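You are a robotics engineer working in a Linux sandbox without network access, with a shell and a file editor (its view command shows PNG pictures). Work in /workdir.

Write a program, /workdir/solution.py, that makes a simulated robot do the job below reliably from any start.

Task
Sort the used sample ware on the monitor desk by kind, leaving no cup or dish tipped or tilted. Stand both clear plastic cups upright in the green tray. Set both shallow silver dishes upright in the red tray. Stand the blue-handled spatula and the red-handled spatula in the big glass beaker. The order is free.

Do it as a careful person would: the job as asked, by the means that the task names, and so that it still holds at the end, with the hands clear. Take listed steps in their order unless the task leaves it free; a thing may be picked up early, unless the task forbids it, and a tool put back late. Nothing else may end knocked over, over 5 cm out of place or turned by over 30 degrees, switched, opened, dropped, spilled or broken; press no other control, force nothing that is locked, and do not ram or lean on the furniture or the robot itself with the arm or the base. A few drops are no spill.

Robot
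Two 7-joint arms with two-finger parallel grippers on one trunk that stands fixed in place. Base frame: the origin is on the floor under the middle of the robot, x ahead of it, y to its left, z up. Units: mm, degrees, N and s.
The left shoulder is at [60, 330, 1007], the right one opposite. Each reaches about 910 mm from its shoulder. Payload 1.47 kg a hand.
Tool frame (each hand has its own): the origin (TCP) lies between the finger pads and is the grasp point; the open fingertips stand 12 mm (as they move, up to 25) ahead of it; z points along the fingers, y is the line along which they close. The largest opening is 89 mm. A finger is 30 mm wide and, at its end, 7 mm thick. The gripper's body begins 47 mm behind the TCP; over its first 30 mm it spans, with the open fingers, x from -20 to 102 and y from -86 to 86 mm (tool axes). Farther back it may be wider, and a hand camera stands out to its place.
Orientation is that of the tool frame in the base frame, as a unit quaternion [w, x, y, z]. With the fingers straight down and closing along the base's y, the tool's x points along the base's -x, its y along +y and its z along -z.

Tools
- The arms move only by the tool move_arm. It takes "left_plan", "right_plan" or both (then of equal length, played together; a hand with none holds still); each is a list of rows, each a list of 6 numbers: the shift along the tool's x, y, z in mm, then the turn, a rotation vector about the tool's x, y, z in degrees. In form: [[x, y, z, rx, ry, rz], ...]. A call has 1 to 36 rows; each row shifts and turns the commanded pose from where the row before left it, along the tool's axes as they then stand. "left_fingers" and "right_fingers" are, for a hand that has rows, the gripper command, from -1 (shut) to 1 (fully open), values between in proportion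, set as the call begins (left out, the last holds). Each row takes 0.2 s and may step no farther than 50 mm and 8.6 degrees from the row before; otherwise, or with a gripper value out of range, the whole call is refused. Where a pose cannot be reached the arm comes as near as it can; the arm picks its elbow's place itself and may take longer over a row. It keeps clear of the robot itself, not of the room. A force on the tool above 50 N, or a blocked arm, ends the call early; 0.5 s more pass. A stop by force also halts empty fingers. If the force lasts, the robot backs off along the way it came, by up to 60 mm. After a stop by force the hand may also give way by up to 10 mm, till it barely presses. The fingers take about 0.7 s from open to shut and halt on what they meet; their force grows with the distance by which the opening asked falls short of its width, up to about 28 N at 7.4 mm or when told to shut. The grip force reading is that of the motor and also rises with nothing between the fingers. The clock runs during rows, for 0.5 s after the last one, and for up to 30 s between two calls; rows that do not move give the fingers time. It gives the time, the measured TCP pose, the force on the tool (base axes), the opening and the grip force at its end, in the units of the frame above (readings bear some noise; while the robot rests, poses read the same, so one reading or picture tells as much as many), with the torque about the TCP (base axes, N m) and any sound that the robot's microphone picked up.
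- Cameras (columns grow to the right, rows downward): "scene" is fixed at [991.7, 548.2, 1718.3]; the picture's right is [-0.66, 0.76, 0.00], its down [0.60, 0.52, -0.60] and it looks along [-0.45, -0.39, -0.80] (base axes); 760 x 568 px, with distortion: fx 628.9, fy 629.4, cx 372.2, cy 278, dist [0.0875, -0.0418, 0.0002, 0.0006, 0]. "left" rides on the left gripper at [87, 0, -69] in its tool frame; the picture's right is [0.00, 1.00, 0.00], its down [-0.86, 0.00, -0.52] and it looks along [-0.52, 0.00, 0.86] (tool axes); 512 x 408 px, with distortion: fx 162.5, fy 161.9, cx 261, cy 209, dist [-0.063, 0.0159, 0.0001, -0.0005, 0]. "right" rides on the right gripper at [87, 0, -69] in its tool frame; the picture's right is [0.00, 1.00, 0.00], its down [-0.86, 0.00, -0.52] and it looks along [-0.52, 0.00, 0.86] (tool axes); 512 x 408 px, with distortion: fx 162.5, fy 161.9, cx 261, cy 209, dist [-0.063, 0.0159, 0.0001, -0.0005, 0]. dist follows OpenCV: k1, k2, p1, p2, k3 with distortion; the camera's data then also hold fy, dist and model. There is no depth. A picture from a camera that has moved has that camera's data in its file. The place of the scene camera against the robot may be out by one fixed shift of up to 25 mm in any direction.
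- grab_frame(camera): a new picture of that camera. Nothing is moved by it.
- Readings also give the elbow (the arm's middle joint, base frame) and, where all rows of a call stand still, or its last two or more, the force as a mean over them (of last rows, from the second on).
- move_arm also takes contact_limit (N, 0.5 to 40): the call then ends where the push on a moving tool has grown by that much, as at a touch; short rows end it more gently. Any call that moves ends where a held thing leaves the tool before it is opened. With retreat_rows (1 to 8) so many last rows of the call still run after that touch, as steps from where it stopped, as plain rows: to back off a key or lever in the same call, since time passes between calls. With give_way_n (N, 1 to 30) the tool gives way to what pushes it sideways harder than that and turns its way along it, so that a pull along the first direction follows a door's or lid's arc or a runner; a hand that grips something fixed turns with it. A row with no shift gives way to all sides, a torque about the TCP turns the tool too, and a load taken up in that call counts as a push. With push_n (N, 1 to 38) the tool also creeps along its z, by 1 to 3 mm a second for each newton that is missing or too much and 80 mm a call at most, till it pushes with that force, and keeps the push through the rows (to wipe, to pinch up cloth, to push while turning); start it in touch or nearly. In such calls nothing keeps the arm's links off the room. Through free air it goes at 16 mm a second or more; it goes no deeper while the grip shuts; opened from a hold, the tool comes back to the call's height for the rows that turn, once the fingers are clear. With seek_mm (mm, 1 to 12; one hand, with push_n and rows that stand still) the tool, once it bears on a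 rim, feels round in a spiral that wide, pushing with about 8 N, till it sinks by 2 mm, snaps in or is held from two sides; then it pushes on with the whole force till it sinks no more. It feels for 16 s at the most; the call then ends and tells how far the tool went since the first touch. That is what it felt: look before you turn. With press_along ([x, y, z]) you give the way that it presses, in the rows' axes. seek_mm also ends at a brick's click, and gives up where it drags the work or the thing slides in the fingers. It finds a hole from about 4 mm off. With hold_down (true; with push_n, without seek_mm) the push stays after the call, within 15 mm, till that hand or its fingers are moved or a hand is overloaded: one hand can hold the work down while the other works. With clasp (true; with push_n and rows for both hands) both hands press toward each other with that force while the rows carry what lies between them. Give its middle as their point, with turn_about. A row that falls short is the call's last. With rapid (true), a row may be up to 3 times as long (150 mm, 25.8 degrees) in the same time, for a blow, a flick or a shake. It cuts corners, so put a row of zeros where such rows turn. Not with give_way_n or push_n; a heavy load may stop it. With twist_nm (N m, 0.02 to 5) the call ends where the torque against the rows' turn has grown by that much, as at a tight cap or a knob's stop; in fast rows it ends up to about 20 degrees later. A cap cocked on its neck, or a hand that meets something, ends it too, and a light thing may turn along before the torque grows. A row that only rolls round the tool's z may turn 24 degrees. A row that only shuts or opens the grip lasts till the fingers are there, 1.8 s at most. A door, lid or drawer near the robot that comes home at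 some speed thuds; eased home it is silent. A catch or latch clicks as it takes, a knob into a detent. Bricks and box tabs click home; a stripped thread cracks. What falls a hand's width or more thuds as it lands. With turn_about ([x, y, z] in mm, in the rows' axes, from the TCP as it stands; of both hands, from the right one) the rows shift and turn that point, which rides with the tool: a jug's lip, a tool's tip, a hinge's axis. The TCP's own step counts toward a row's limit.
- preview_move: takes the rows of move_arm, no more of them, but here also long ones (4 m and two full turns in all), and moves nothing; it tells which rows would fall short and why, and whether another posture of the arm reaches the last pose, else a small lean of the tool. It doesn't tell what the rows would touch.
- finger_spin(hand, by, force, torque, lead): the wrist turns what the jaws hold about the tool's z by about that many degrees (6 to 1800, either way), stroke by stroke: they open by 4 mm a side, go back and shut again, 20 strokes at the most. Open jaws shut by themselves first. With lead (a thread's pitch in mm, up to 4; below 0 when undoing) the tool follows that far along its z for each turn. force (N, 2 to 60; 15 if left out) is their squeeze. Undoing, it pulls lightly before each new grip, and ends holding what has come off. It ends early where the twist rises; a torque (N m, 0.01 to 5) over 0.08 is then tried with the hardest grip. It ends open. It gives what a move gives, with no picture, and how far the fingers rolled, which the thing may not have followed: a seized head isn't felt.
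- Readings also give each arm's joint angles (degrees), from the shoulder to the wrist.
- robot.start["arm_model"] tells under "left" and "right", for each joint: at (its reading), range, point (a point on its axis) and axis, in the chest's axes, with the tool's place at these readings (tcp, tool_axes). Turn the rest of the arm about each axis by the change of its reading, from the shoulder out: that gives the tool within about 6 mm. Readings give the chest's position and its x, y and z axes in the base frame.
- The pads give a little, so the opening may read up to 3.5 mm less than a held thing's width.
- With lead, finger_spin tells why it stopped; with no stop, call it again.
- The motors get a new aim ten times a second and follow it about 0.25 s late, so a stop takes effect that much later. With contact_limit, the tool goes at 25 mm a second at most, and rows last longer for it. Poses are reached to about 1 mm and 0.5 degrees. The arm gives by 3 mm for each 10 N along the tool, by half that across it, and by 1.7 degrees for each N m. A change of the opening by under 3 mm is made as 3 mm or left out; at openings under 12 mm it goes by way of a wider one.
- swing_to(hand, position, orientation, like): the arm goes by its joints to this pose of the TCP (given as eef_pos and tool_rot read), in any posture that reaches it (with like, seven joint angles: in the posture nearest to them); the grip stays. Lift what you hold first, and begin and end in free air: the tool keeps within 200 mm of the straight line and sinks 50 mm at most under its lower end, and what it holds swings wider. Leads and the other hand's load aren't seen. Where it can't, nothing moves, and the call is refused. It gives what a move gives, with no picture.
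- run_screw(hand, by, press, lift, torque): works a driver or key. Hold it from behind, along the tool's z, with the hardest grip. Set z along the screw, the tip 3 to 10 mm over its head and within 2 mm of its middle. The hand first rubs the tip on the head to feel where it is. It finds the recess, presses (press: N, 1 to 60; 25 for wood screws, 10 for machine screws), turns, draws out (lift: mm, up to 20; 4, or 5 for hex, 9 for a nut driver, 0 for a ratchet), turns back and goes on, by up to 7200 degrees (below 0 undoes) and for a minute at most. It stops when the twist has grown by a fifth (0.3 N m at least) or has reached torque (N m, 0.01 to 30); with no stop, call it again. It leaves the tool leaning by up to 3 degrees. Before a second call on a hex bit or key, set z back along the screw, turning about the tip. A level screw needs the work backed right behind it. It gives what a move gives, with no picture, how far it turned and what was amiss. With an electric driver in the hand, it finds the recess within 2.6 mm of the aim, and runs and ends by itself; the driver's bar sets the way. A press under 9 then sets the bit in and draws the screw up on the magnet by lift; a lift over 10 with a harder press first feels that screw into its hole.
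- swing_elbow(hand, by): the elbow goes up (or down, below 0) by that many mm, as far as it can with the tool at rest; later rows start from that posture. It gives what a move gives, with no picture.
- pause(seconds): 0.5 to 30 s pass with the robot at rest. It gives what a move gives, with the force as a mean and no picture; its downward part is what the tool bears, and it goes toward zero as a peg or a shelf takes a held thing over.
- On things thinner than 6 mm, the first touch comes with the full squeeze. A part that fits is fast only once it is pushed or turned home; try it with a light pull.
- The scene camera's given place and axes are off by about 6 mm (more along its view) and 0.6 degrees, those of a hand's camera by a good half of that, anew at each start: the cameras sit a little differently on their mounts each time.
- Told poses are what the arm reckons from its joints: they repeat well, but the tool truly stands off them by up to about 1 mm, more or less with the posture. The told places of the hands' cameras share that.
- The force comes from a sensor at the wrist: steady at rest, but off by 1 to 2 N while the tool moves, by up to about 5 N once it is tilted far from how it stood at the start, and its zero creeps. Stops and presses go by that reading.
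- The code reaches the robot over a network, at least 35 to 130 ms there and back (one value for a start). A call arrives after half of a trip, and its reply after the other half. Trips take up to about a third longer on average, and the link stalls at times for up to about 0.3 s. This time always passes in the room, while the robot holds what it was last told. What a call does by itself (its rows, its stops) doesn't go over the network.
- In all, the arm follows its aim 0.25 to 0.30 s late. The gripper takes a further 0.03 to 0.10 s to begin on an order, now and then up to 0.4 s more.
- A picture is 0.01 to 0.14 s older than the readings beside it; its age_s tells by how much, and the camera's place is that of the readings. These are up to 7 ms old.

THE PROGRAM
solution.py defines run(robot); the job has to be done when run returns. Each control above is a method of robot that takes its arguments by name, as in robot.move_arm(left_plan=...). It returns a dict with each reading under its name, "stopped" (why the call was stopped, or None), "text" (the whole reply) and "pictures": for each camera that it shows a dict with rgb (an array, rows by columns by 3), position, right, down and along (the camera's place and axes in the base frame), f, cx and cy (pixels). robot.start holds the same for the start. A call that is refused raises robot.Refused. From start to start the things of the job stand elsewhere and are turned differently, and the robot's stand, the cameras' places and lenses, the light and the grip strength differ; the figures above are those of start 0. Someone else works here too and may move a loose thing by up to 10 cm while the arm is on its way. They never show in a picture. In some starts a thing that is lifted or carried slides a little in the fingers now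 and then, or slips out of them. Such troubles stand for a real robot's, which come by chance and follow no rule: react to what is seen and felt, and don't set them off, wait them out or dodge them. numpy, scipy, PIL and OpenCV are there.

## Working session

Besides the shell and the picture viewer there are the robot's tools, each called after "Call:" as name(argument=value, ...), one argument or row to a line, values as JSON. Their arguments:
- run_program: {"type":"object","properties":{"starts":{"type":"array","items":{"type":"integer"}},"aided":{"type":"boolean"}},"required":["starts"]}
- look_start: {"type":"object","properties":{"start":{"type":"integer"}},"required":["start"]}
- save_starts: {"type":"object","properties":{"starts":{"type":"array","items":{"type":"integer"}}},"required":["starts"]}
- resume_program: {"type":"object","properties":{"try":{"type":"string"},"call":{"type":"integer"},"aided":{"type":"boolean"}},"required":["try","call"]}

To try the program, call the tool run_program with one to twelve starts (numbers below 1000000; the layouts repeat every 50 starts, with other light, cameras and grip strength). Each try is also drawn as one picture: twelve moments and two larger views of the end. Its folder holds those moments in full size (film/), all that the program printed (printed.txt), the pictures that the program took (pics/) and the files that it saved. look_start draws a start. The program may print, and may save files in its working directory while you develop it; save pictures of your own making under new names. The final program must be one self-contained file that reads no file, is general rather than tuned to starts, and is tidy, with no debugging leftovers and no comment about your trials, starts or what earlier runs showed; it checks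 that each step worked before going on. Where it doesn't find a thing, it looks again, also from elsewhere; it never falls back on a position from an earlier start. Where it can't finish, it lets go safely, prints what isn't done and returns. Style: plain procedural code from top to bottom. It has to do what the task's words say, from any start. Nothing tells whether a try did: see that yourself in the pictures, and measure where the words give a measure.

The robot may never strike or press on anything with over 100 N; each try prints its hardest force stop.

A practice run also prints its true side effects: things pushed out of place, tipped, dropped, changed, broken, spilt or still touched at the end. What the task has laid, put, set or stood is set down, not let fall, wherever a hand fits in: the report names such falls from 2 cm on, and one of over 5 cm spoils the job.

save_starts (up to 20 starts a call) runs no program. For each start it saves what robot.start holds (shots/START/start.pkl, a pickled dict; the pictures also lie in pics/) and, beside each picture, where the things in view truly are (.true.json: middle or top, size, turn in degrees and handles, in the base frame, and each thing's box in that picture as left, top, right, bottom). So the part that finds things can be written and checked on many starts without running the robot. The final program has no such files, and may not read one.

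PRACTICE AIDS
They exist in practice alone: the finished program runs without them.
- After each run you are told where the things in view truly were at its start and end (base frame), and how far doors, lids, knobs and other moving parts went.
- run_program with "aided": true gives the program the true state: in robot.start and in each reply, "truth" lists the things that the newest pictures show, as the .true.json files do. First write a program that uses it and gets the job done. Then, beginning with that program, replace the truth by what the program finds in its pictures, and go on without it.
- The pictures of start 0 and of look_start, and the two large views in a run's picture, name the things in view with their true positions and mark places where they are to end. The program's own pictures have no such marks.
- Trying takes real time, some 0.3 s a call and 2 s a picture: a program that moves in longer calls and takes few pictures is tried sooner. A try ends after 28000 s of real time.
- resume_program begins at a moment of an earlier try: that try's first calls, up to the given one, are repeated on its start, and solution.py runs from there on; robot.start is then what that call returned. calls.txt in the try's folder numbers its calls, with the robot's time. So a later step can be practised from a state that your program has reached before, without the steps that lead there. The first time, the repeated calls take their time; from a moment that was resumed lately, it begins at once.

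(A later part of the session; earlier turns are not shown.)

```bash
cd /workdir; ls; wc -l dev/src/*; cat dev/build.sh; cat dev/src/p1_head.py
```

```text
dev
pics
runs
shots
solution.py
start0
   68 dev/src/hooks.py
  228 dev/src/p1_head.py
  359 dev/src/p2_vision.py
  251 dev/src/p3_plan.py
  223 dev/src/p4_act.py
   21 dev/src/truthlook.py
 1150 total
#!/bin/bash
# build.sh truth|dev|final
cd /workdir/dev/src
PT=$(sed -n '/^def poses_from_truth/,$p' ../layouts.py)
case $1 in
 truth) (cat p1_head.py p3_plan.py truthlook.py p4_act.py; echo "$PT"; cat hooks.py) > /workdir/solution.py;;
 dev) (cat p1_head.py p2_vision.py p3_plan.py p4_act.py; echo "$PT"; cat hooks.py) > /workdir/solution.py;;
 final) cat p1_head.py p2_vision.py p3_plan.py p4_act.py > /workdir/solution.py;;
esac
python -m py_compile /workdir/solution.py && wc -l /workdir/solution.py; rm -rf /workdir/__pycache__
"""Sort the sample ware: cups into the green tray, dishes into the red tray, spatulas into the beaker.

Things are found by matching their outlines and colours to the hand cameras' pictures. Every grasp,
carry and set-down is chosen against a model of the desk, and looked at again before and after.
Units are mm and degrees. A pose is a 4 x 4 matrix; most functions take whole arrays of them.
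"""
from types import SimpleNamespace

import cv2
import numpy as np
from numpy.linalg import inv, norm
from scipy.spatial.distance import cdist
from scipy.spatial.transform import Rotation

X, Y, Z = np.eye(3)
DOWN = np.diag([1.0, -1.0, -1.0, 1.0])
SIDE = {"left": 1, "right": -1}
DESK = 785.0
DESK_EDGE = 441.0

# Round things are stacks of cones along their z axis: (from z, to z, radius there, radius there).
CONES = {
    "short cup": [(0, 72, 19.2, 24)],
    "tall cup": [(0, 85, 16, 20)],
    "dish": [(0, 15, 39, 44)],
    "beaker": [(0, 92, 31.5, 36)],
    "spatula": [(0, 28, 6.5, 6.5), (28, 85, 1.6, 1.6), (85, 150, 6.6, 6.6)],
}
# How much each cone's edges count in a picture: near and far half of its top, of its foot, its flanks.
EDGES = {
    "short cup": [(0.5, 1, 0.8, 0, 1)],
    "tall cup": [(0.5, 1, 0.8, 0, 1)],
    "dish": [(1, 1, 0, 0.7, 0)],
    "beaker": [(0.5, 1, 0.8, 0, 1)],
    "spatula": [(0, 0, 0, 0, 0.4), (0, 0, 0, 0, 0.5), (0.4, 0.4, 0.4, 0.4, 1)],
}
TRAY_HALF = np.array([98.5, 68.5])
TRAY_HEIGHT = 22.0
FLOOR = {"tray": 3.0, "beaker": 6.0}

# Name, kind, colour and where it belongs.
THINGS = [
    ("green tray", "tray", "green", None),
    ("red tray", "tray", "red", None),
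    ("beaker", "beaker", None, None),
    ("tall cup", "tall cup", None, "green tray"),
    ("short cup", "short cup", None, "green tray"),
    ("first dish", "dish", None, "red tray"),
    ("second dish", "dish", None, "red tray"),
    ("red spatula", "spatula", "red", "beaker"),
    ("blue spatula", "spatula", "blue", "beaker"),
]

# Finger gaps: to come in with, to ask for, the least and most that mean "held", and to let go with.
GAPS = {
    "short cup": (78, 40, 41, 52, 68),
    "tall cup": (70, 32, 33, 44, 60),
    "dish": (22, 0, 1.8, 11, 15),
    "spatula": (36, 0, 8, 19, 30),
}

# Boxes round the furniture (low corner, high corner), before the room's shift against the robot.
FURNITURE = [
    [[820, -15, 885], [1100, 785, 1400]],      # monitor
    [[835, -400, 700], [1100, 800, 825]],      # its foot and the cables
    [[555, -1000, 700], [1100, -482, 920]],    # base of the melt flow tester
    [[660, -1000, 700], [1100, -580, 1500]],   # its tower
    [[145, -270, 0], [258, 175, 1030]],        # top of the chair's back
    [[145, -290, 0], [310, 195, 900]],         # its lower part
    [[150, 590, 0], [345, 1100, 1055]],        # second chair
]

# The chair's back stands close to the shoulders. Its rim is a tube through these points, and an upper
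# arm is a chain of spheres (toward the other arm, toward the elbow). Their radii add up to RIM_DISTANCE.
CHAIR_RIM = [(241, -251, 940), (214, -231, 998), (181, -159, 1010), (163, -60, 1010),
             (166, 41, 1010), (187, 116, 998), (212, 140, 940)]
UPPER_ARM = np.array([(0, 0), (45, 0), (88, 0), (86, 55), (82, 110), (40, 110), (0, 110), (0, 180), (0, 250)])
RIM_DISTANCE = 74.0
# The first joint is kept turned inward this far, which keeps the shoulder's housing off the chair.
LEAST_INWARD = 22.0

# Edges of the furniture by which that shift is found: desk, monitor foot, screen and tester.
LANDMARKS = [
    [(441, -500, 785), (441, 50, 785)], [(441, 50, 785), (441, 600, 785)],
    [(849, 290, 792), (849, 480, 792)], [(852, 270, 790), (920, 270, 790)], [(852, 500, 790), (920, 500, 790)],
    [(600, -491, 797), (780, -491, 797)],
]

# Lead of a colour over the other two at which a pixel begins to count, and counts fully.
COLOURS = {"red": (0.10, 0.25), "green": (0.04, 0.10), "blue": (0.08, 0.20)}
BODY_ROW = 318

# Scores: below GONE a thing is not there, above SEEN it is, above SURE no better place is sought.
# FAINT will do after a second survey. One view alone has to score MOVED to show a thing at a new place.
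GONE, FAINT, SEEN, SURE = 0.2, 0.27, 0.36, 0.5
MOVED = {"tray": 0.42, "spatula": 0.42, "beaker": 0.38, "dish": 0.45, "tall cup": 0.5, "short cup": 0.5}
WORK_AREA = np.array([[435, -560, 0], [850, 740, 0]])

# Where the left hand looks from (x, y, z, heading, tilt), mirrored for the right; then where it looks again.
VIEWPOINTS = [
    [(470, 440, 1020, 0, 25), (600, 330, 1000, 80, 0), (560, 170, 1000, -70, 10), (480, 40, 1020, -20, 25)],
    [(520, 480, 1000, 30, 10), (600, 300, 990, -20, 10), (500, 200, 990, 20, 0), (600, 20, 1000, -50, 10)],
]

# Grasps across a lying thing: turn from its axis, slant, cost. Turned by 180, the camera sees its lower end.
LYING_GRASPS = [(180, 30, 0), (180, 45, 0.3), (180, 15, 0.6), (180, 0, 1.5), (180, -20, 2),
                (0, -20, 12), (0, 0, 12.5), (0, 20, 13)]

HOVER = 110.0
CARRY_HEIGHTS = (38.0, 65.0, 120.0, 170.0)
# Sideways bows of a route: how far, and how late along it.
BOWS = [(0, 1)] + [(side * far, late) for side in (1, -1) for far, late in ((60, 1), (130, 1), (90, 0.6), (90, 2.5))]
SPATULA_LEAN = 18.0
MOST_TRIES = 8


# ---------------------------------------------------------------- poses and the arms' joints

def shift(offset):
    """Poses that move by the given offsets."""
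    offset = np.asarray(offset, float)
    pose = np.tile(np.eye(4), offset.shape[:-1] + (1, 1))
    pose[..., :3, 3] = offset
    return pose


def turn(axis, degrees):
    """Poses that turn about an axis through the origin."""
    vector = np.asarray(degrees, float)[..., None] * axis
    pose = shift(np.zeros_like(vector))
    matrix = Rotation.from_rotvec(vector.reshape(-1, 3), degrees=True).as_matrix()
    pose[..., :3, :3] = matrix.reshape(vector.shape + (3,))
    return pose


def along(axis, distances):
    """Poses that move along an axis."""
    return shift(np.asarray(distances, float)[..., None] * axis)


def carried(pose, points):
    """Where the poses put the points."""
    return points @ np.swapaxes(pose[..., :3, :3], -1, -2) + pose[..., None, :3, 3]


def lean_of(pose):
    """Angle between a pose's z axis and the vertical."""
    return np.degrees(np.arccos(np.clip(pose[..., 2, 2], -1, 1)))


def grid(xs, ys, zs):
    """All points with these coordinates."""
    return np.stack(np.meshgrid(xs, ys, zs, indexing="ij"), -1).reshape(-1, 3).astype(float)


def line_points(ends):
    """Points and directions along straight lines, given by their two ends."""
    ends = np.array(ends, float)
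    share = (np.arange(8)[:, None] + 0.5) / 8
    points = ends[:, :1] + share * (ends[:, 1:] - ends[:, :1])
    return points.reshape(-1, 3), np.repeat(ends[:, 1] - ends[:, 0], 8, 0)


def best_apart(points, merit, spacing, count):
    """Indices of the few points of highest positive merit that keep a spacing from each other."""
    chosen = []
    while len(chosen) < count and merit.max() > 0:
        chosen.append(merit.argmax())
        merit = np.where(norm(points - points[chosen[-1]], axis=1) < spacing, 0, merit)
    return chosen


def facing_down(position, heading, tilt):
    """Tool pose with the fingers down; camera and tilt point toward the heading."""
    return shift(position) @ turn(Z, heading) @ turn(Y, -tilt) @ DOWN


def read_arm(start, hand):
    """The arm's joint axes and tool in the base frame, at the joint angles `at`."""
    model = {key: np.array(value, float) for key, value in start["arm_model"][hand].items()}
    chest = np.array(start["chest position"], float)
    tool = shift(chest + model["tcp"])
    tool[:3, :3] = model["tool_axes"].T
    return SimpleNamespace(side=SIDE[hand], at=model["at"], limits=model["range"].T, tool=tool,
                           points=chest + model["point"],
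                           axes=model["axis"] / norm(model["axis"], axis=1, keepdims=True))


def forward(arm, joints):
    """Tool poses for rows of joint angles, with a point on and the direction of each joint's axis."""
    chain = shift(np.zeros((len(joints), 3)))
    points, axes = [], []
    for point, axis, angle in zip(arm.points, arm.axes, (joints - arm.at).T):
        points.append(chain[:, :3, :3] @ point + chain[:, :3, 3])
        axes.append(chain[:, :3, :3] @ axis)
        chain = chain @ (shift(point) @ turn(axis, angle) @ shift(-point))
    return chain @ arm.tool, np.stack(points, 1), np.stack(axes, 1)


def solve(arm, tools, joints, rounds, elbow_pull=0.0):
    """Joint angles for the tool poses by least motion from `joints`, and the miss that is left."""
    for _ in range(rounds):
        now, points, axes = forward(arm, joints)
        miss = np.c_[(tools - now)[:, :3, 3] / 300,
                     np.cross(now[:, :3, :3], tools[:, :3, :3], axis=1).sum(2) / 2]
        effect = np.concatenate([np.cross(axes, now[:, None, :3, 3] - points) / 300, axes], 2)
        inward = np.maximum(joints[:, 2:3], LEAST_INWARD - joints[:, :1])
        pull = elbow_pull * np.radians(inward) * (np.arange(7) == 0)
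        wanted = miss[..., None] - effect.transpose(0, 2, 1) @ pull[..., None]
        weights = np.linalg.solve(effect.transpose(0, 2, 1) @ effect + 1e-3 * np.eye(6), wanted)
        step = pull + (effect @ weights)[..., 0]
        step /= np.maximum(1, np.abs(step).max(1, keepdims=True) / 0.4)
        joints = np.clip(joints + np.degrees(step), *arm.limits)
    return joints, norm((tools - now)[:, :3] * [300, 300, 300, 1], axis=(1, 2))


def posture(arm, tools):
    """Elbow-up joint angles for the tool poses."""
    reach = tools[:, :3, 3] - arm.points[0]
    bearing = np.degrees(np.arctan2(reach[:, 1], reach[:, 0]))
    heading = np.degrees(np.arctan2(tools[:, 1, 0], tools[:, 0, 0]))
    joints = np.tile([0.0, 0, 0, 100, 0, 80, 0], (len(tools), 1))
    joints[:, 0] = np.maximum(-arm.side * bearing, LEAST_INWARD)
    joints[:, 2] = -arm.side * bearing - joints[:, 0]
    joints[:, 6] = arm.side * ((heading - bearing + 180) % 360 - 180)
    return solve(arm, tools, solve(arm, tools, joints, 16, 0.6)[0], 4)[0]
```

```bash
cd /workdir; cat dev/src/p2_vision.py
```

```text
# ---------------------------------------------------------------- matching models to pictures

def pixels(view, points):
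    """Picture columns and rows of points, and the points in the camera's frame."""
    seen = (points - view.camera[:3, 3]).astype(np.float32) @ view.camera[:3, :3].astype(np.float32)
    depth = np.maximum(seen[..., 2], 1)
    x, y = seen[..., 0] / depth, seen[..., 1] / depth
    square = np.minimum(x * x + y * y, 9)
    bend = 1 + square * (view.k1 + square * view.k2)
    return x * bend * view.fx + view.cx, y * bend * view.fy + view.cy, seen


def edge_field(rgb):
    """Edges as doubled directions, scaled so that faint ones count nearly as much as strong ones."""
    grey = np.log(cv2.GaussianBlur(rgb @ np.float32([0.3, 0.5, 0.2]), (0, 0), 0.8) + 25)
    tint = np.log(cv2.GaussianBlur(rgb, (0, 0), 1.2) + 25)
    field, energy = 0, 0
    for layer in (grey, 0.6 * (tint[..., 0] - tint[..., 1]), 0.4 * (tint[..., 2] - tint[..., 1])):
        slope = cv2.Scharr(layer, cv2.CV_32F, 1, 0) + 1j * cv2.Scharr(layer, cv2.CV_32F, 0, 1)
        field, energy = field + slope * slope, energy + np.abs(slope) ** 2
    grain = np.median(energy[grey > np.percentile(grey, 65)])
    field = field / (0.5 * energy + cv2.GaussianBlur(energy, (0, 0), 2.0) + 5 * grain + 1e-3)
    return np.dstack([field.real, field.imag]).astype(np.float32)


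def colour_maps(rgb):
    """How surely each pixel is red, green or blue. The gripper's grey body gives the white point."""
    white = np.median(rgb[355:400, 200:320], axis=(0, 1)) + 5
    balanced = cv2.GaussianBlur(rgb, (0, 0), 0.8) * (white.mean() / white)
    maps = {}
    for i, (name, (low, high)) in enumerate(COLOURS.items()):
        lead = (balanced[..., i] - np.delete(balanced, i, 2).max(2)) / (balanced.max(2) + 25)
        maps[name] = np.clip((lead - low) / (high - low), 0, 1).astype(np.float32)
    return maps


def blot_out(view, points):
    """Mark the part of the picture that these points span as hidden."""
    columns, rows, _ = pixels(view, points)
    hull = cv2.convexHull(np.c_[columns, rows].clip(-2000, 2000).round().astype(np.int32))
    cv2.fillConvexPoly(view.open, hull, 0)
    cv2.polylines(view.open, [hull], True, 0, 5)


def take_view(cell, hand):
    """A picture from the hand's camera, prepared for matching."""
    picture = cell.robot.grab_frame(camera=hand)["pictures"][hand]
    rgb = picture["rgb"].astype(np.float32)
    told = shift(picture["position"])
    told[:3, :3] = np.transpose([picture["right"], picture["down"], picture["along"]])
    view = SimpleNamespace(hand=hand, told=told, camera=told @ cell.mounts[hand], colours=colour_maps(rgb),
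                           fx=float(picture["f"]), fy=float(picture["fy"]), cx=float(picture["cx"]),
                           cy=float(picture["cy"]), k1=float(picture["dist"][0]), k2=float(picture["dist"][1]))
    view.open = 1 - cv2.erode(np.float32(rgb.min(2) > 243), np.ones((7, 7)))
    view.open[:2] = view.open[BODY_ROW:] = view.open[:, :2] = view.open[:, -2:] = 0
    spheres = hand_spheres(cell.reading[hand + "_finger_gap"])
    for x, y, z, radius in spheres[spheres[:, 3] < 10]:
        corners = [x, y, z] + radius * grid([-1, 1], [-1, 1], [-1, 1])
        blot_out(view, carried(tool_pose(cell, hand), np.r_[corners, corners + [0, np.sign(y) * 4, -14]]))
    fine = edge_field(rgb)
    view.edges = {"fine": fine, "coarse": 1.6 * cv2.GaussianBlur(fine, (0, 0), 1.8)}
    return view


def outline(kind, eyes):
    """Points, directions and weights of the edges that a thing shows to eyes given in its frame."""
    if kind == "room":
        return *line_points(LANDMARKS), np.ones((len(eyes), 8 * len(LANDMARKS)))
    if kind == "tray":
        corners = np.array([[1, 1], [1, -1], [-1, -1], [-1, 1], [1, 1]]) * TRAY_HALF
        points, directions = line_points([[(*a, z), (*b, z)] for z in (TRAY_HEIGHT, 1)
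                                          for a, b in zip(corners, corners[1:])])
        outward = np.cross(Z, directions)
        facing = eyes @ outward.T > (points * outward).sum(1)
        return points, directions, np.where(points[:, 2] > 1, np.where(facing, 0.3, 1), facing)
    parts = []
    bearing = np.arctan2(eyes[:, 1:2], eyes[:, :1])
    for (z0, z1, r0, r1), (top_near, top_far, foot_near, foot_far, flank) in zip(CONES[kind], EDGES[kind]):
        slope = (r1 - r0) / (z1 - z0)
        front = np.arccos(np.clip((r0 + slope * (eyes[:, 2:] - z0)) / norm(eyes[:, :2] + 1e-6, axis=1)[:, None], -1, 1))
        ring = np.linspace(-np.pi, np.pi, 2 * int(3 + r1 / 3), endpoint=False)
        for z, radius, near, far in ((z1, r1, top_near, top_far), (z0, r0, foot_near, foot_far)):
            if near + far > 0:
                x, y = np.cos(bearing + ring), np.sin(bearing + ring)
                parts.append((radius * x, radius * y, z, -y, x, 0, np.where(np.abs(ring) < front, near, far)))
        if flank > 0:
            share = np.tile(np.arange(0.5, 7) / 7, 2)
            angle = bearing + front * np.repeat([1, -1], 7)
            x, y, radius = np.cos(angle), np.sin(angle), r0 + share * (r1 - r0)
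            parts.append((radius * x, radius * y, z0 + share * (z1 - z0), slope * x, slope * y, 1,
                          flank * np.sin(front)))
    if kind == "spatula":
        across, x, y = np.linspace(-5, 5, 5), -np.sin(bearing), np.cos(bearing)
        parts += [(across * x, across * y, z, x, y, 0, 0.6) for z in CONES[kind][0][:2]]
    table = np.concatenate([np.stack(np.broadcast_arrays(*part), -1) for part in parts], 1)
    return table[..., :3], table[..., 3:6], table[..., 6]


def paint_points(kind):
    """Points that bear a thing's colour, and points just beside it that do not."""
    if kind == "tray":
        rim = line_points([[(-90, y, 20), (90, y, 20)] for y in (-62, 62)]
                          + [[(x, -60, 20), (x, 60, 20)] for x in (-92, 92)])[0]
        return rim, rim * [1.4, 1.6, 0]
    handle = grid([0], [0], np.linspace(90, 145, 6))
    return handle, np.r_[handle[1::2] + 17 * Y, handle[1::2] - 17 * Y, [[0, 0, 72], [0, 0, 165]]]


def lookup(image, columns, rows):
    """Values of an image between its pixels; zero outside it."""
    return cv2.remap(image, columns, rows, cv2.INTER_LINEAR)


def evidence(view, thing, poses, level):
    """For each pose: how well the visible part of the thing fits the picture, and its share."""
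    eyes = ((view.camera[:3, 3] - poses[:, None, :3, 3]) @ poses[:, :3, :3])[:, 0]
    points, directions, weights = outline(thing.kind, eyes)
    columns, rows, seen = pixels(view, carried(poses, points))
    along_edge = directions @ (np.swapaxes(poses[:, :3, :3], 1, 2) @ view.camera[:3, :3])
    slant = along_edge[..., :2] * seen[..., 2:] - seen[..., :2] * along_edge[..., 2:]
    x, y, field = slant[..., 0], slant[..., 1], lookup(view.edges[level], columns, rows)
    agreement = (field[..., 0] * (y * y - x * x) - field[..., 1] * 2 * x * y) / (x * x + y * y + 1e-6)
    visible = weights * lookup(view.open, columns, rows)
    fit = (agreement * visible).sum(1) / (visible.sum(1) + 1e-6)
    share = visible.sum(1) / weights.sum(1)
    if thing.colour:
        means = []
        for points in paint_points(thing.kind):
            columns, rows, _ = pixels(view, carried(poses, points))
            visible = lookup(view.open, columns, rows)
            painted = lookup(view.colours[thing.colour], columns, rows) * visible
            means.append(painted.sum(1) / (visible.sum(1) + 0.5))
            share = np.minimum(share, 1.5 * visible.mean(1))
        fit = 0.7 * fit + 0.7 * (means[0] - means[1]) - 0.27
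    return fit, share


def middle(thing, poses):
    """Where the middle of the thing, or of a spatula's handle, lies in these poses."""
    height = np.mean(CONES[thing.kind][-1][:2]) if thing.kind in CONES else 0
    return poses[..., :3, 3] + poses[..., :3, 2] * height


def score(views, thing, poses, level="fine"):
    """How well each pose fits the views together. Near views count most; unseen poses score nothing."""
    total, weight = np.zeros(len(poses)), np.full(len(poses), 0.12)
    centres = middle(thing, poses)
    for view in views:
        seen = (centres - view.camera[:3, 3]) @ view.camera[:3, :3]
        reach = norm(seen, axis=1)
        within = np.flatnonzero((reach < 650) & (seen[:, 2] > 0.25 * reach) | (thing.kind == "room"))
        for first in range(0, len(within), 4000):
            some = within[first:first + 4000]
            fit, share = evidence(view, thing, poses[some], level)
            trust = share ** 2 * (1 if thing.kind == "room" else np.minimum(1, (330 / reach[some]) ** 2))
            total[some] += trust * fit
            weight[some] += trust
    return total / weight


def polish(rate, pose, pivot, freedoms, sizes, reluctance=0.0):
    """Climb to the best-rated pose near this one, by shifts (X, Y, Z) and turns about the pivot frame."""
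    steps = np.stack(np.meshgrid(*[[0, -1, 1]] * len(freedoms)), -1).reshape(-1, len(freedoms))
    best = np.zeros(len(freedoms))
    for size in sizes:
        for _ in range(3):
            amounts = best + size * steps
            change = amounts @ freedoms
            poses = pivot @ shift(change[:, :3]) @ turn(change[:, 3:], 1.0) @ inv(pivot) @ pose
            ratings = rate(poses)
            choice = np.argmax(ratings - reluctance * norm(amounts, axis=1))
            best = amounts[choice]
            if choice == 0:
                break
    return poses[choice], ratings[choice]


def refit(views, thing, pose, sizes=(2, 1, 0.4), level="fine"):
    """Polish the pose of a thing that rests on the desk, in a tray or in the beaker."""
    freedoms = np.eye(6)[[0, 1, 5] if thing.kind == "tray" or lean_of(pose) > 5 else [0, 1]]
    return polish(lambda poses: score(views, thing, poses, level), pose, shift(middle(thing, pose)),
                  freedoms * [1, 1, 1, 1, 1, 0.7], sizes, 0.002)


def settle(views, thing):
    """The thing's pose with height and tilt set free, if that fits clearly better: it may lie on something."""
    pose, pivot = thing.pose, thing.pose @ along(Z, np.mean(CONES[thing.kind][-1][:2]))
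    for level, sizes in (("coarse", (6, 3)), ("fine", (2, 1, 0.5))):
        pose, rating = polish(lambda poses: score(views, thing, poses, level), pose, pivot,
                              np.eye(6)[:5], sizes, 0.002)
    lowest = carried(pose, skin_points(thing.kind))[:, 2].min()
    clearly_better = rating > max(SEEN, score(views, thing, thing.pose[None])[0] + 0.12)
    return pose if clearly_better and DESK - 5 < lowest < DESK + 25 else thing.pose


def floor_at(cell, points):
    """Height of the desk, or of a tray's floor, under the points."""
    floor = np.full(len(points), DESK)
    for tray in cell.things:
        if tray.kind == "tray" and tray.pose is not None:
            floor[(np.abs(carried(inv(tray.pose), points)[:, :2]) < TRAY_HALF).all(1)] += FLOOR["tray"]
    return floor


def stances(thing):
    """The ways in which a thing may rest over the origin. A cup whose stance is known keeps it."""
    if thing.kind == "tray":
        return [turn(Z, np.arange(0, 180, 10))]
    if thing.kind == "spatula":
        return [turn(Z, np.arange(0, 360, 10)) @ along(Z, 6) @ turn(Y, 90) @ along(Z, -117)]
    _, height, r0, r1 = CONES[thing.kind][0]
    tipped = along(Z, (r0 + r1) / 2) @ turn(Y, 90 - np.degrees((r1 - r0) / height)) @ along(Z, -height / 2)
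    ways = [np.eye(4)[None]] + [turn(Z, np.arange(0, 360, 10)) @ tipped] * ("cup" in thing.kind)
    return ways if thing.pose is None else [ways[-1 if lean_of(thing.pose) > 60 else 0]]


def candidates(cell, views, thing, low, high):
    """Arrays of poses in which the thing might be, within a rectangle of the desk."""
    nearest = min(view.camera[2, 3] for view in views) - DESK
    step = np.clip(nearest / 45, 3.5, 6) * (2 if thing.kind == "tray" else 1)
    spots = grid(np.arange(low[0], high[0], step), np.arange(low[1], high[1], step), [DESK])
    spots = spots[off_furniture(cell, spots) > 0]
    if thing.kind != "tray":
        spots[:, 2] = floor_at(cell, spots)
    if thing.colour:
        probes = 6 * Z + grid([-1, 0, 1], [-1, 0, 1], [0]) * (55 if thing.kind == "tray" else 2)
        spots = spots[sum(lookup(view.colours[thing.colour], *pixels(view, spots[:, None] + probes)[:2]).mean(1)
                          for view in views) > 0.2]
    else:
        for other in cell.things:
            if other is not thing and other.pose is not None and not other.colour:
                spots = spots[norm((spots - middle(other, other.pose))[:, :2], axis=1) > 15 + CONES[other.kind][0][2]]
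    if thing.kind == "spatula" and thing.home.pose is not None:
        for foot in (-31, -10):
            on_rim = shift([foot, 0, 7]) @ turn(Y, np.degrees(np.arctan2(26 - foot, 85)))
            yield thing.home.pose @ turn(Z, np.arange(0, 360, 4)) @ on_rim
    for stance in stances(thing):
        yield (shift(spots)[:, None] @ stance).reshape(-1, 4, 4)


def search(cell, views, thing, low, high, level="fine"):
    """The best pose of the thing within a rectangle of the desk, and its score."""
    found = [(None, 0.0)]
    for poses in candidates(cell, views, thing, low, high):
        if len(poses) == 0 or found[0][1] > SURE:
            continue
        ratings = score(views, thing, poses, "coarse")
        places = np.c_[middle(thing, poses), 25 * poses[:, :3, 2]]
        for i in best_apart(places, ratings - 0.5 * ratings.max(), 15, 5):
            pose, rating = refit(views, thing, poses[i], (3, 1.5), "coarse")
            found.append(refit(views, thing, pose) if level == "fine" else (pose, rating))
        found.sort(key=lambda match: -match[1])
    return found[0]


def calibrate(cell, views):
    """Correct each camera's place on its hand, and the things' poses, till the views agree."""
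    known = [thing for thing in cell.things if thing.pose is not None]
    for level, size in (("coarse", 2), ("coarse", 1), ("fine", 1), ("fine", 0.5), ("fine", 0.5)):
        for hand in SIDE:
            own = [view for view in views if view.hand == hand]

            def rate(mounts):
                return sum((score([view], thing, view.camera @ inv(view.told @ mounts) @ thing.pose, level)
                            for view in own for thing in known), np.zeros(len(mounts)))

            cell.mounts[hand] = polish(rate, cell.mounts[hand], np.eye(4), np.eye(6)[:3], (size, size / 2))[0]
            for view in own:
                view.camera = view.told @ cell.mounts[hand]
        for thing in known:
            thing.pose = refit(views, thing, thing.pose, (size, size / 2), level)[0]


def find_room(cell, views):
    """Find how the desk and its furniture are shifted against the robot."""
    room = SimpleNamespace(kind="room", colour=None)
    poses = shift(grid(np.arange(-120, 121, 4), np.arange(-200, 201, 4), [0]))
    cell.room = poses[score(views, room, poses, "coarse").argmax(), :3, 3]


def find_things(cell, views, level, least):
    """Confirm each thing where it was last seen, or else search the whole desk for it."""
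    for thing in cell.things:
        if thing.pose is not None:
            pose, rating = refit(views, thing, thing.pose)
            if rating < SURE:
                centre = middle(thing, pose)
                pose, rating = max((pose, rating), search(cell, views, thing, centre - 40, centre + 40),
                                   key=lambda match: match[1])
            thing.pose = pose if rating > least else None
    for thing in cell.things:
        if thing.pose is None:
            pose, rating = search(cell, views, thing, cell.room + WORK_AREA[0], cell.room + WORK_AREA[1], level)
            thing.pose = pose if rating > least else None
        if thing.pose is not None and thing.home is not None and level == "fine":
            thing.pose = settle(views, thing)
        thing.views, thing.in_doubt = views, False


def track(cell, view, thing):
    """Update a thing from a new view: refine its pose, follow it if it was moved, or doubt it."""
    centre = middle(thing, thing.pose)
    distance = norm(centre - view.camera[:3, 3])
    if distance > 380 or evidence(view, thing, thing.pose[None], "fine")[1] < 0.5:
        return
    pose, rating = refit([view], thing, thing.pose)
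    if rating < SURE or thing.in_doubt:
        reach = 125 if rating < 0.3 or thing.kind == "tray" else 35
        moved, better = search(cell, [view], thing, centre - reach, centre + reach)
        if better > MOVED[thing.kind] and (thing.in_doubt or better > rating + 0.12):
            pose, rating = moved, better
    thing.in_doubt = rating < (SEEN if thing.in_doubt else GONE)
    if rating > SEEN:
        gain = rating - score([view], thing, thing.pose[None])[0]
        if not thing.views or apart(pose, thing.pose) > 4 + distance / 45 and gain > 0.15:
            thing.pose, thing.views = pose, []
        thing.views = thing.views[-9:] + [view]
        thing.pose = refit(thing.views, thing, thing.pose)[0]


def track_held(view, thing, tool):
    """Note where the held thing has clearly slid between the fingers, and hide it from the view."""
    thing.pose = tool @ inv(thing.grasp)
    freedoms = np.eye(6)[[0, 2, 4, 3] if thing.kind == "dish" else [0, 2, 4]]
    pose, rating = polish(lambda poses: score([view], thing, poses), thing.pose,
                          tool @ along(Z, 15), freedoms, (4, 2, 1), 0.012)
    if rating > max(SURE, score([view], thing, thing.pose[None])[0] + 0.2) and apart(pose, thing.pose) > 7:
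        thing.pose, thing.grasp = pose, inv(pose) @ tool
    blot_out(view, carried(thing.pose, skin_points(thing.kind)))


def look(cell, hand, held=None):
    """Take a picture and bring all that it shows up to date."""
    view = take_view(cell, hand)
    if held is not None:
        track_held(view, held, tool_pose(cell, hand))
    for thing in cell.things:
        if thing is not held and thing.pose is not None:
            track(cell, view, thing)


def survey(cell):
    """Look over the whole desk with both hands, and again from elsewhere if a thing is missing."""
    views = []
    for viewpoints, least in zip(VIEWPOINTS, (SEEN, FAINT)):
        for hand, arm in cell.arms.items():
            for x, y, z, heading, tilt in viewpoints:
                tool = facing_down([x, arm.side * y, z], arm.side * heading, tilt)
                bring(cell, hand, posture(arm, tool[None])[0])
                views.append(take_view(cell, hand))
        if all(thing.pose is None for thing in cell.things):
            find_room(cell, views)
            find_things(cell, views, "coarse", least)
            calibrate(cell, views)
        find_things(cell, views, "fine", least)
        if all(thing.pose is not None for thing in cell.things):
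            return
```

```bash
cd /workdir; cat dev/src/p3_plan.py
```

```text
# ---------------------------------------------------------------- room for the hand and what it holds

def fingertip(gap):
    """How far the fingertips stand ahead of the TCP."""
    return 25 - 13 * ((gap - 15) / 74) ** 2


def hand_spheres(gap):
    """The hand as spheres (x, y, z, radius) in the tool frame."""
    half, tip = gap / 2, fingertip(gap)
    side = [(x, half + radius, tip - back, radius)
            for back, radius in ((3.5, 3.5), (14, 5.5), (27, 7), (42, 8))
            for x in (radius - 15, 0, 15 - radius)]
    side += [(0, half + 16, tip - 62, 17), (0, 46 + half / 2, -70, 19), (0, 26, -74, 29), (0, 16, -112, 41)]
    middle = [(0, 0, -160, 52), (0, 0, -220, 56), (0, 0, -275, 56), (-36, 0, -100, 25), (85, 0, -85, 27), (55, 0, -108, 25)]
    return np.array(side + [(x, -y, z, radius) for x, y, z, radius in side] + middle)


def skin_points(kind):
    """Points on the surface of a round thing."""
    rings = []
    for z0, z1, r0, r1 in CONES[kind]:
        angles = np.linspace(0, 2 * np.pi, 3 + int(r1 / 3), endpoint=False)
        for share in np.linspace(0, 1, 2 + int((z1 - z0) / 25)):
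            radius = r0 + share * (r1 - r0)
            rings += [(radius * np.cos(a), radius * np.sin(a), z0 + share * (z1 - z0)) for a in angles]
    return np.array(rings)


def beyond(*excess):
    """Distance from a solid, given how far a point lies outside it along each of its directions."""
    return np.sqrt(sum(np.maximum(e, 0) ** 2 for e in excess)) + np.minimum(np.maximum.reduce(excess), 0)


def distance_to(thing, points):
    """Distance of points from a thing. Trays and the beaker count as walls, the rest as solids."""
    x, y, z = (inv(thing.pose)[:3, :3] @ (points.reshape(-1, 3) - thing.pose[:3, 3]).T).astype(np.float32)
    if thing.kind == "tray":
        wall = np.abs(np.maximum(np.abs(x) - TRAY_HALF[0], np.abs(y) - TRAY_HALF[1])) - 1.5
        return beyond(wall, z - TRAY_HEIGHT).reshape(points.shape[:-1])
    distances = []
    for z0, z1, r0, r1 in CONES[thing.kind]:
        wall = np.sqrt(x * x + y * y) - r0 - (r1 - r0) * np.clip((z - z0) / (z1 - z0), 0, 1)
        wall = np.abs(wall + 1) - 1 if thing.kind == "beaker" else wall - 1
        distances.append(beyond(wall, np.maximum(z0 - z, z - z1)))
    return np.minimum.reduce(distances).reshape(points.shape[:-1])


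def off_furniture(cell, points):
    """Distance of points from the furniture."""
    room = np.moveaxis(points - cell.room, -1, 0).astype(np.float32)
    return np.minimum.reduce([beyond(*[np.maximum(a - p, p - b) for p, a, b in zip(room, low, high)])
                              for low, high in FURNITURE])


def free_space(cell, points, ignored):
    """Distance of points from the furniture and from all things but the ignored one."""
    distances = [distance_to(thing, points) for thing in cell.things
                 if thing is not ignored and thing.pose is not None]
    return np.minimum.reduce(distances + [off_furniture(cell, points)])


def clearance(cell, hand, joints, gap, ignored):
    """Least free space round the arm and its hand."""
    tools, points, axes = forward(cell.arms[hand], joints)
    spheres = hand_spheres(gap)
    forearm = points[:, 4:5] + axes[:, 4:5] * SIDE[hand] * np.array([[0], [70], [140], [210], [280]])
    wrist = points[:, 5:6] + axes[:, 5:6] * np.array([[-65], [65]])
    centres = np.concatenate([carried(tools, spheres[:, :3]), forearm, wrist, points[:, 3:4]], 1)
    radii = np.r_[spheres[:, 3], np.full(8, 62)]
    over_desk = (centres[..., 2] - radii - DESK)[:, radii > 10].min(1)
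    upper_arm = points[:, 1:2] - SIDE[hand] * UPPER_ARM @ axes[:, 1:3] - cell.room
    rim = line_points(list(zip(CHAIR_RIM, CHAIR_RIM[1:])))[0]
    off_chair = cdist(upper_arm.reshape(-1, 3), rim).reshape(len(joints), -1).min(1) - RIM_DISTANCE
    return np.minimum.reduce([(free_space(cell, centres, ignored) - radii).min(1), over_desk, 2 * off_chair])


def penalty(margin, scale):
    """A cost that grows as a margin shrinks and is infinite where none is left."""
    return np.where(margin > 0, np.exp(-np.abs(margin) / scale), np.inf)


def follow(cell, hand, joints, paths, gap, thing, grasp=None):
    """Joint angles at the end of each path of tool poses, and its cost. With a grasp, the thing is held."""
    arm = cell.arms[hand]
    costs = []
    for tools in np.swapaxes(paths, 0, 1):
        joints, miss = solve(arm, tools, joints, 4)
        play = np.minimum(joints - arm.limits[0], arm.limits[1] - joints).min(1)
        play = np.minimum.reduce([play, joints[:, 3] - 30, 150 - joints[:, 5], np.abs(joints[:, 5]) + 8])
        cost = np.where(miss < 2, 4 * penalty(play - 6, 12), np.inf)
        cost += 8 * penalty(clearance(cell, hand, joints, gap, thing) - 0.5, 10)
        if grasp is not None:
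            skin = carried(tools @ inv(grasp), skin_points(thing.kind))
            cost += 4 * penalty(free_space(cell, skin, thing).min(1), 10)
        costs.append(cost)
    return joints, np.max(costs, 0) + np.mean(costs, 0)


# ---------------------------------------------------------------- choosing grasps, places and routes

def grasps(thing):
    """Manners of holding the thing: a cost, and an array of tool poses in the thing's frame."""
    spins = turn(Z, np.arange(0, 360, 15))
    _, height, _, radius = CONES[thing.kind][-1]
    if thing.kind == "dish":
        pinch = shift([0, 40, 6.5]) @ turn(X, -20) @ DOWN @ along(Z, -24.5)
        return [(0, spins @ pinch), (0.3, spins @ pinch @ turn(Z, 180))]
    if lean_of(thing.pose) < 60:
        return [(tilt / 50, spins @ facing_down([0, 0, height - 12], 0, tilt)) for tilt in (10, 25, 40)]
    axis, foot = thing.pose[:3, 2], thing.pose[:3, 3]
    heading = np.degrees(np.arctan2(axis[1], axis[0]))
    manners = []
    for about, slant, cost in LYING_GRASPS:
        tips = foot + axis * (height - 28)
        tips[2] = max(tips[2] - 0.92 * radius, DESK) + 2 + 15 * np.sin(np.radians(abs(slant)))
        tool = facing_down(tips, heading + about, slant) @ along(Z, -fingertip(GAPS[thing.kind][2]))
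        manners.append((cost, (inv(thing.pose) @ tool)[None]))
    return manners


def home_spots(cell, thing):
    """Spots in the thing's tray or beaker that leave room for its fellow."""
    home = thing.home
    if home.kind == "beaker":
        return carried(home.pose, grid([-8, 0, 8], [-8, 0, 8], [FLOOR["beaker"]]))
    radius = CONES[thing.kind][-1][3] + 1
    local = grid(np.arange(-70, 71), np.arange(-40, 41), [FLOOR["tray"]])
    spots = carried(home.pose, local)
    margin = free_space(cell, spots + 14 * Z, thing) - radius
    if not any(other.home is home and other is not thing and is_home(other) for other in cell.things):
        margin = np.minimum(margin, 2 * (norm(local[:, :2], axis=1) - radius))
    return spots[best_apart(spots, margin - max(1.0, 0.4 * margin.max()), 25, 6)]


def desk_spots(cell, thing):
    """Free spots on the desk that both arms reach."""
    spots = grid(cell.room[0] + DESK_EDGE + np.arange(80, 250, 10), np.arange(-150, 151, 10), [DESK])
    margin = np.minimum(free_space(cell, spots + 10 * Z, thing), 110) - 55
    return spots[best_apart(spots, margin - 0.15 * np.abs(spots[:, 1] - 50 * np.sign(thing.home.pose[1, 3])), 50, 6)]


def plan_carry(cell, hand, joints, thing, grasp, to_home):
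    """Cheapest way to take the held thing home or to a free spot: cost, route and set-down pose."""
    arm = cell.arms[hand]
    spots = home_spots(cell, thing) if to_home else desk_spots(cell, thing)
    if len(spots) == 0:
        return None
    start = forward(arm, joints[None])[0][0] @ inv(grasp)
    foot, lean, entry = start[:3, 3], 0.0, DESK
    if thing.kind == "spatula":
        lean, entry = (SPATULA_LEAN, DESK + 115) if to_home else (90.0, DESK)
        spots = spots + (0 if to_home else 6) * Z
    hinge = np.cross(Z, start[:3, 2]) + 1e-6 * X

    def attitude(spin, share):
        righted = turn(hinge / norm(hinge), share * (lean - lean_of(start)))
        return turn(Z, share * spin) @ righted @ shift(-foot) @ start

    spin = np.tile(np.arange(-270, 271, 15.0), len(spots))
    rank = np.repeat(np.arange(len(spots)), len(spin) // len(spots))
    goals = spots[rank] - attitude(spin, 1.0)[:, :3, 2] * [1, 1, 0] * (45 if to_home else 75)
    ends = shift(goals) @ attitude(spin, 1.0) @ grasp
    rise = along(Z, np.linspace(0, max(entry - DESK, CARRY_HEIGHTS[0]), 6))
    down = posture(arm, ends)
    cost = follow(cell, hand, down, rise @ ends[:, None], GAPS[thing.kind][3], thing, grasp)[1]
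    cost += follow(cell, hand, down, withdrawal(ends), GAPS[thing.kind][4], thing)[1]
    wrist_turn = down[:, 6] - joints[6] + joints[0] - down[:, 0]
    cost += np.abs(spin) / 120 + np.where(np.abs(wrist_turn - arm.side * spin) < 150, 0, np.inf)
    cost += rank * (0.15 if thing.kind != "spatula" else 0)
    for fellow in cell.things:
        if to_home and fellow.home is thing.home and fellow is not thing and fellow.pose is not None:
            way_in = norm(spots - fellow.pose[:3, 3], axis=1)[rank]
            cost += (way_in.max() - way_in) / 50
    best = [i for i in np.argsort(cost)[:6] if np.isfinite(cost[i])]
    if not best:
        return None

    ways = np.array([(i, height, *bow) for i in best for height in CARRY_HEIGHTS for bow in BOWS])
    index, height, bow, late = ways[:, 0].astype(int), ways[:, 1:2], ways[:, 2:3], ways[:, 3:]
    share = np.r_[0, np.linspace(0, 1, 15)]
    line = (goals[index] - foot)[:, None] * [1, 1, 0]
    across = np.cross(Z, line) / (norm(line, axis=2, keepdims=True) + 30)
    feet = foot + share[:, None] * line + (bow * np.sin(np.pi * share ** late))[..., None] * across
    climb = np.clip((1 - share) * norm(line, axis=2) - 70, 0, None)
    feet[..., 2] = np.maximum(DESK + height, entry - climb)
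    feet[:, 0, 2] = (feet[:, 1, 2] + foot[2]) / 2
    routes = shift(feet) @ attitude(spin[index, None], share) @ grasp
    lifted = solve(arm, routes[:, 0], np.tile(joints, (len(routes), 1)), 4)[0]
    paths = np.concatenate([routes[:, 1:], ends[index, None]], 1)
    total = cost[index] + follow(cell, hand, lifted, paths, GAPS[thing.kind][3], thing, grasp)[1]
    off_desk = np.clip(cell.room[0] + DESK_EDGE + 60 - feet[..., 0], 0, None).mean(1)
    total += (height[:, 0] - CARRY_HEIGHTS[0]) / (5 if "cup" in thing.kind else 20)
    below = middle(thing, routes @ inv(grasp)) * [1, 1, 0] + (DESK + 8) * Z
    over_things = (free_space(cell, below, thing) < 45).mean(1) * norm(line[:, 0], axis=1)
    total += np.abs(bow[:, 0]) / 200 + off_desk / 5 + over_things / 80
    way = total.argmin()
    if not np.isfinite(total[way]):
        return None
    return SimpleNamespace(cost=total[way], route=routes[way, 1:], end=ends[index[way]],
                           spot=spots[rank[index[way]]])


def withdrawal(tools):
    """Paths that back away along the fingers."""
    return tools[:, None] @ along(Z, [0, -15, -35, -70, -HOVER])


def plan_pick(cell, thing, to_home):
    """Cheapest hand and grasp from which the thing can also be carried on."""
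    plans = []
    for hand, arm in cell.arms.items():
        for awkwardness, manner in grasps(thing):
            tools = thing.pose @ manner
            joints = posture(arm, tools)
            hover, cost = follow(cell, hand, joints, withdrawal(tools), GAPS[thing.kind][0], thing)
            cost += np.abs(joints[:, 6]) / 120 + awkwardness + thing.tries * cell.random.random(len(cost))
            for i in np.argsort(cost)[:2]:
                carry = np.isfinite(cost[i]) and plan_carry(cell, hand, joints[i], thing, manner[i], to_home)
                if carry:
                    plans.append(SimpleNamespace(cost=cost[i] + carry.cost, thing=thing, hand=hand,
                                                 grasp=manner[i], hover=hover[i], to_home=to_home))
    return min(plans, key=lambda plan: plan.cost, default=None)


def next_plan(cell):
    """The first easy transfer that is left to do, or else the least hard. Spatulas rather go last."""
    plans = []
    for thing in cell.things:
        if thing.home is None or thing.pose is None or thing.home.pose is None:
            continue
        if thing.tries < MOST_TRIES and not is_home(thing):
            plan = plan_pick(cell, thing, True) or plan_pick(cell, thing, False)
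            if plan is not None:
                plans.append((plan.cost + 15 * (not plan.to_home) + 10 * (thing.kind == "spatula"), plan))
                if plan.to_home and plan.cost < 10:
                    break
    return min(plans, key=lambda entry: entry[0], default=(0, None))[1]


def is_home(thing):
    """Whether the thing, as last seen, stands where and as it should."""
    if thing.pose is None or thing.home.pose is None:
        return False
    x, y, z = (inv(thing.home.pose) @ thing.pose)[:3, 3]
    if thing.kind == "spatula":
        return np.hypot(x, y) < CONES["beaker"][0][3] and lean_of(thing.pose) < 50
    inside = (np.abs([x, y]) < TRAY_HALF - CONES[thing.kind][0][2]).all()
    return inside and z < FLOOR["tray"] + 7 and lean_of(thing.pose) < 7
```

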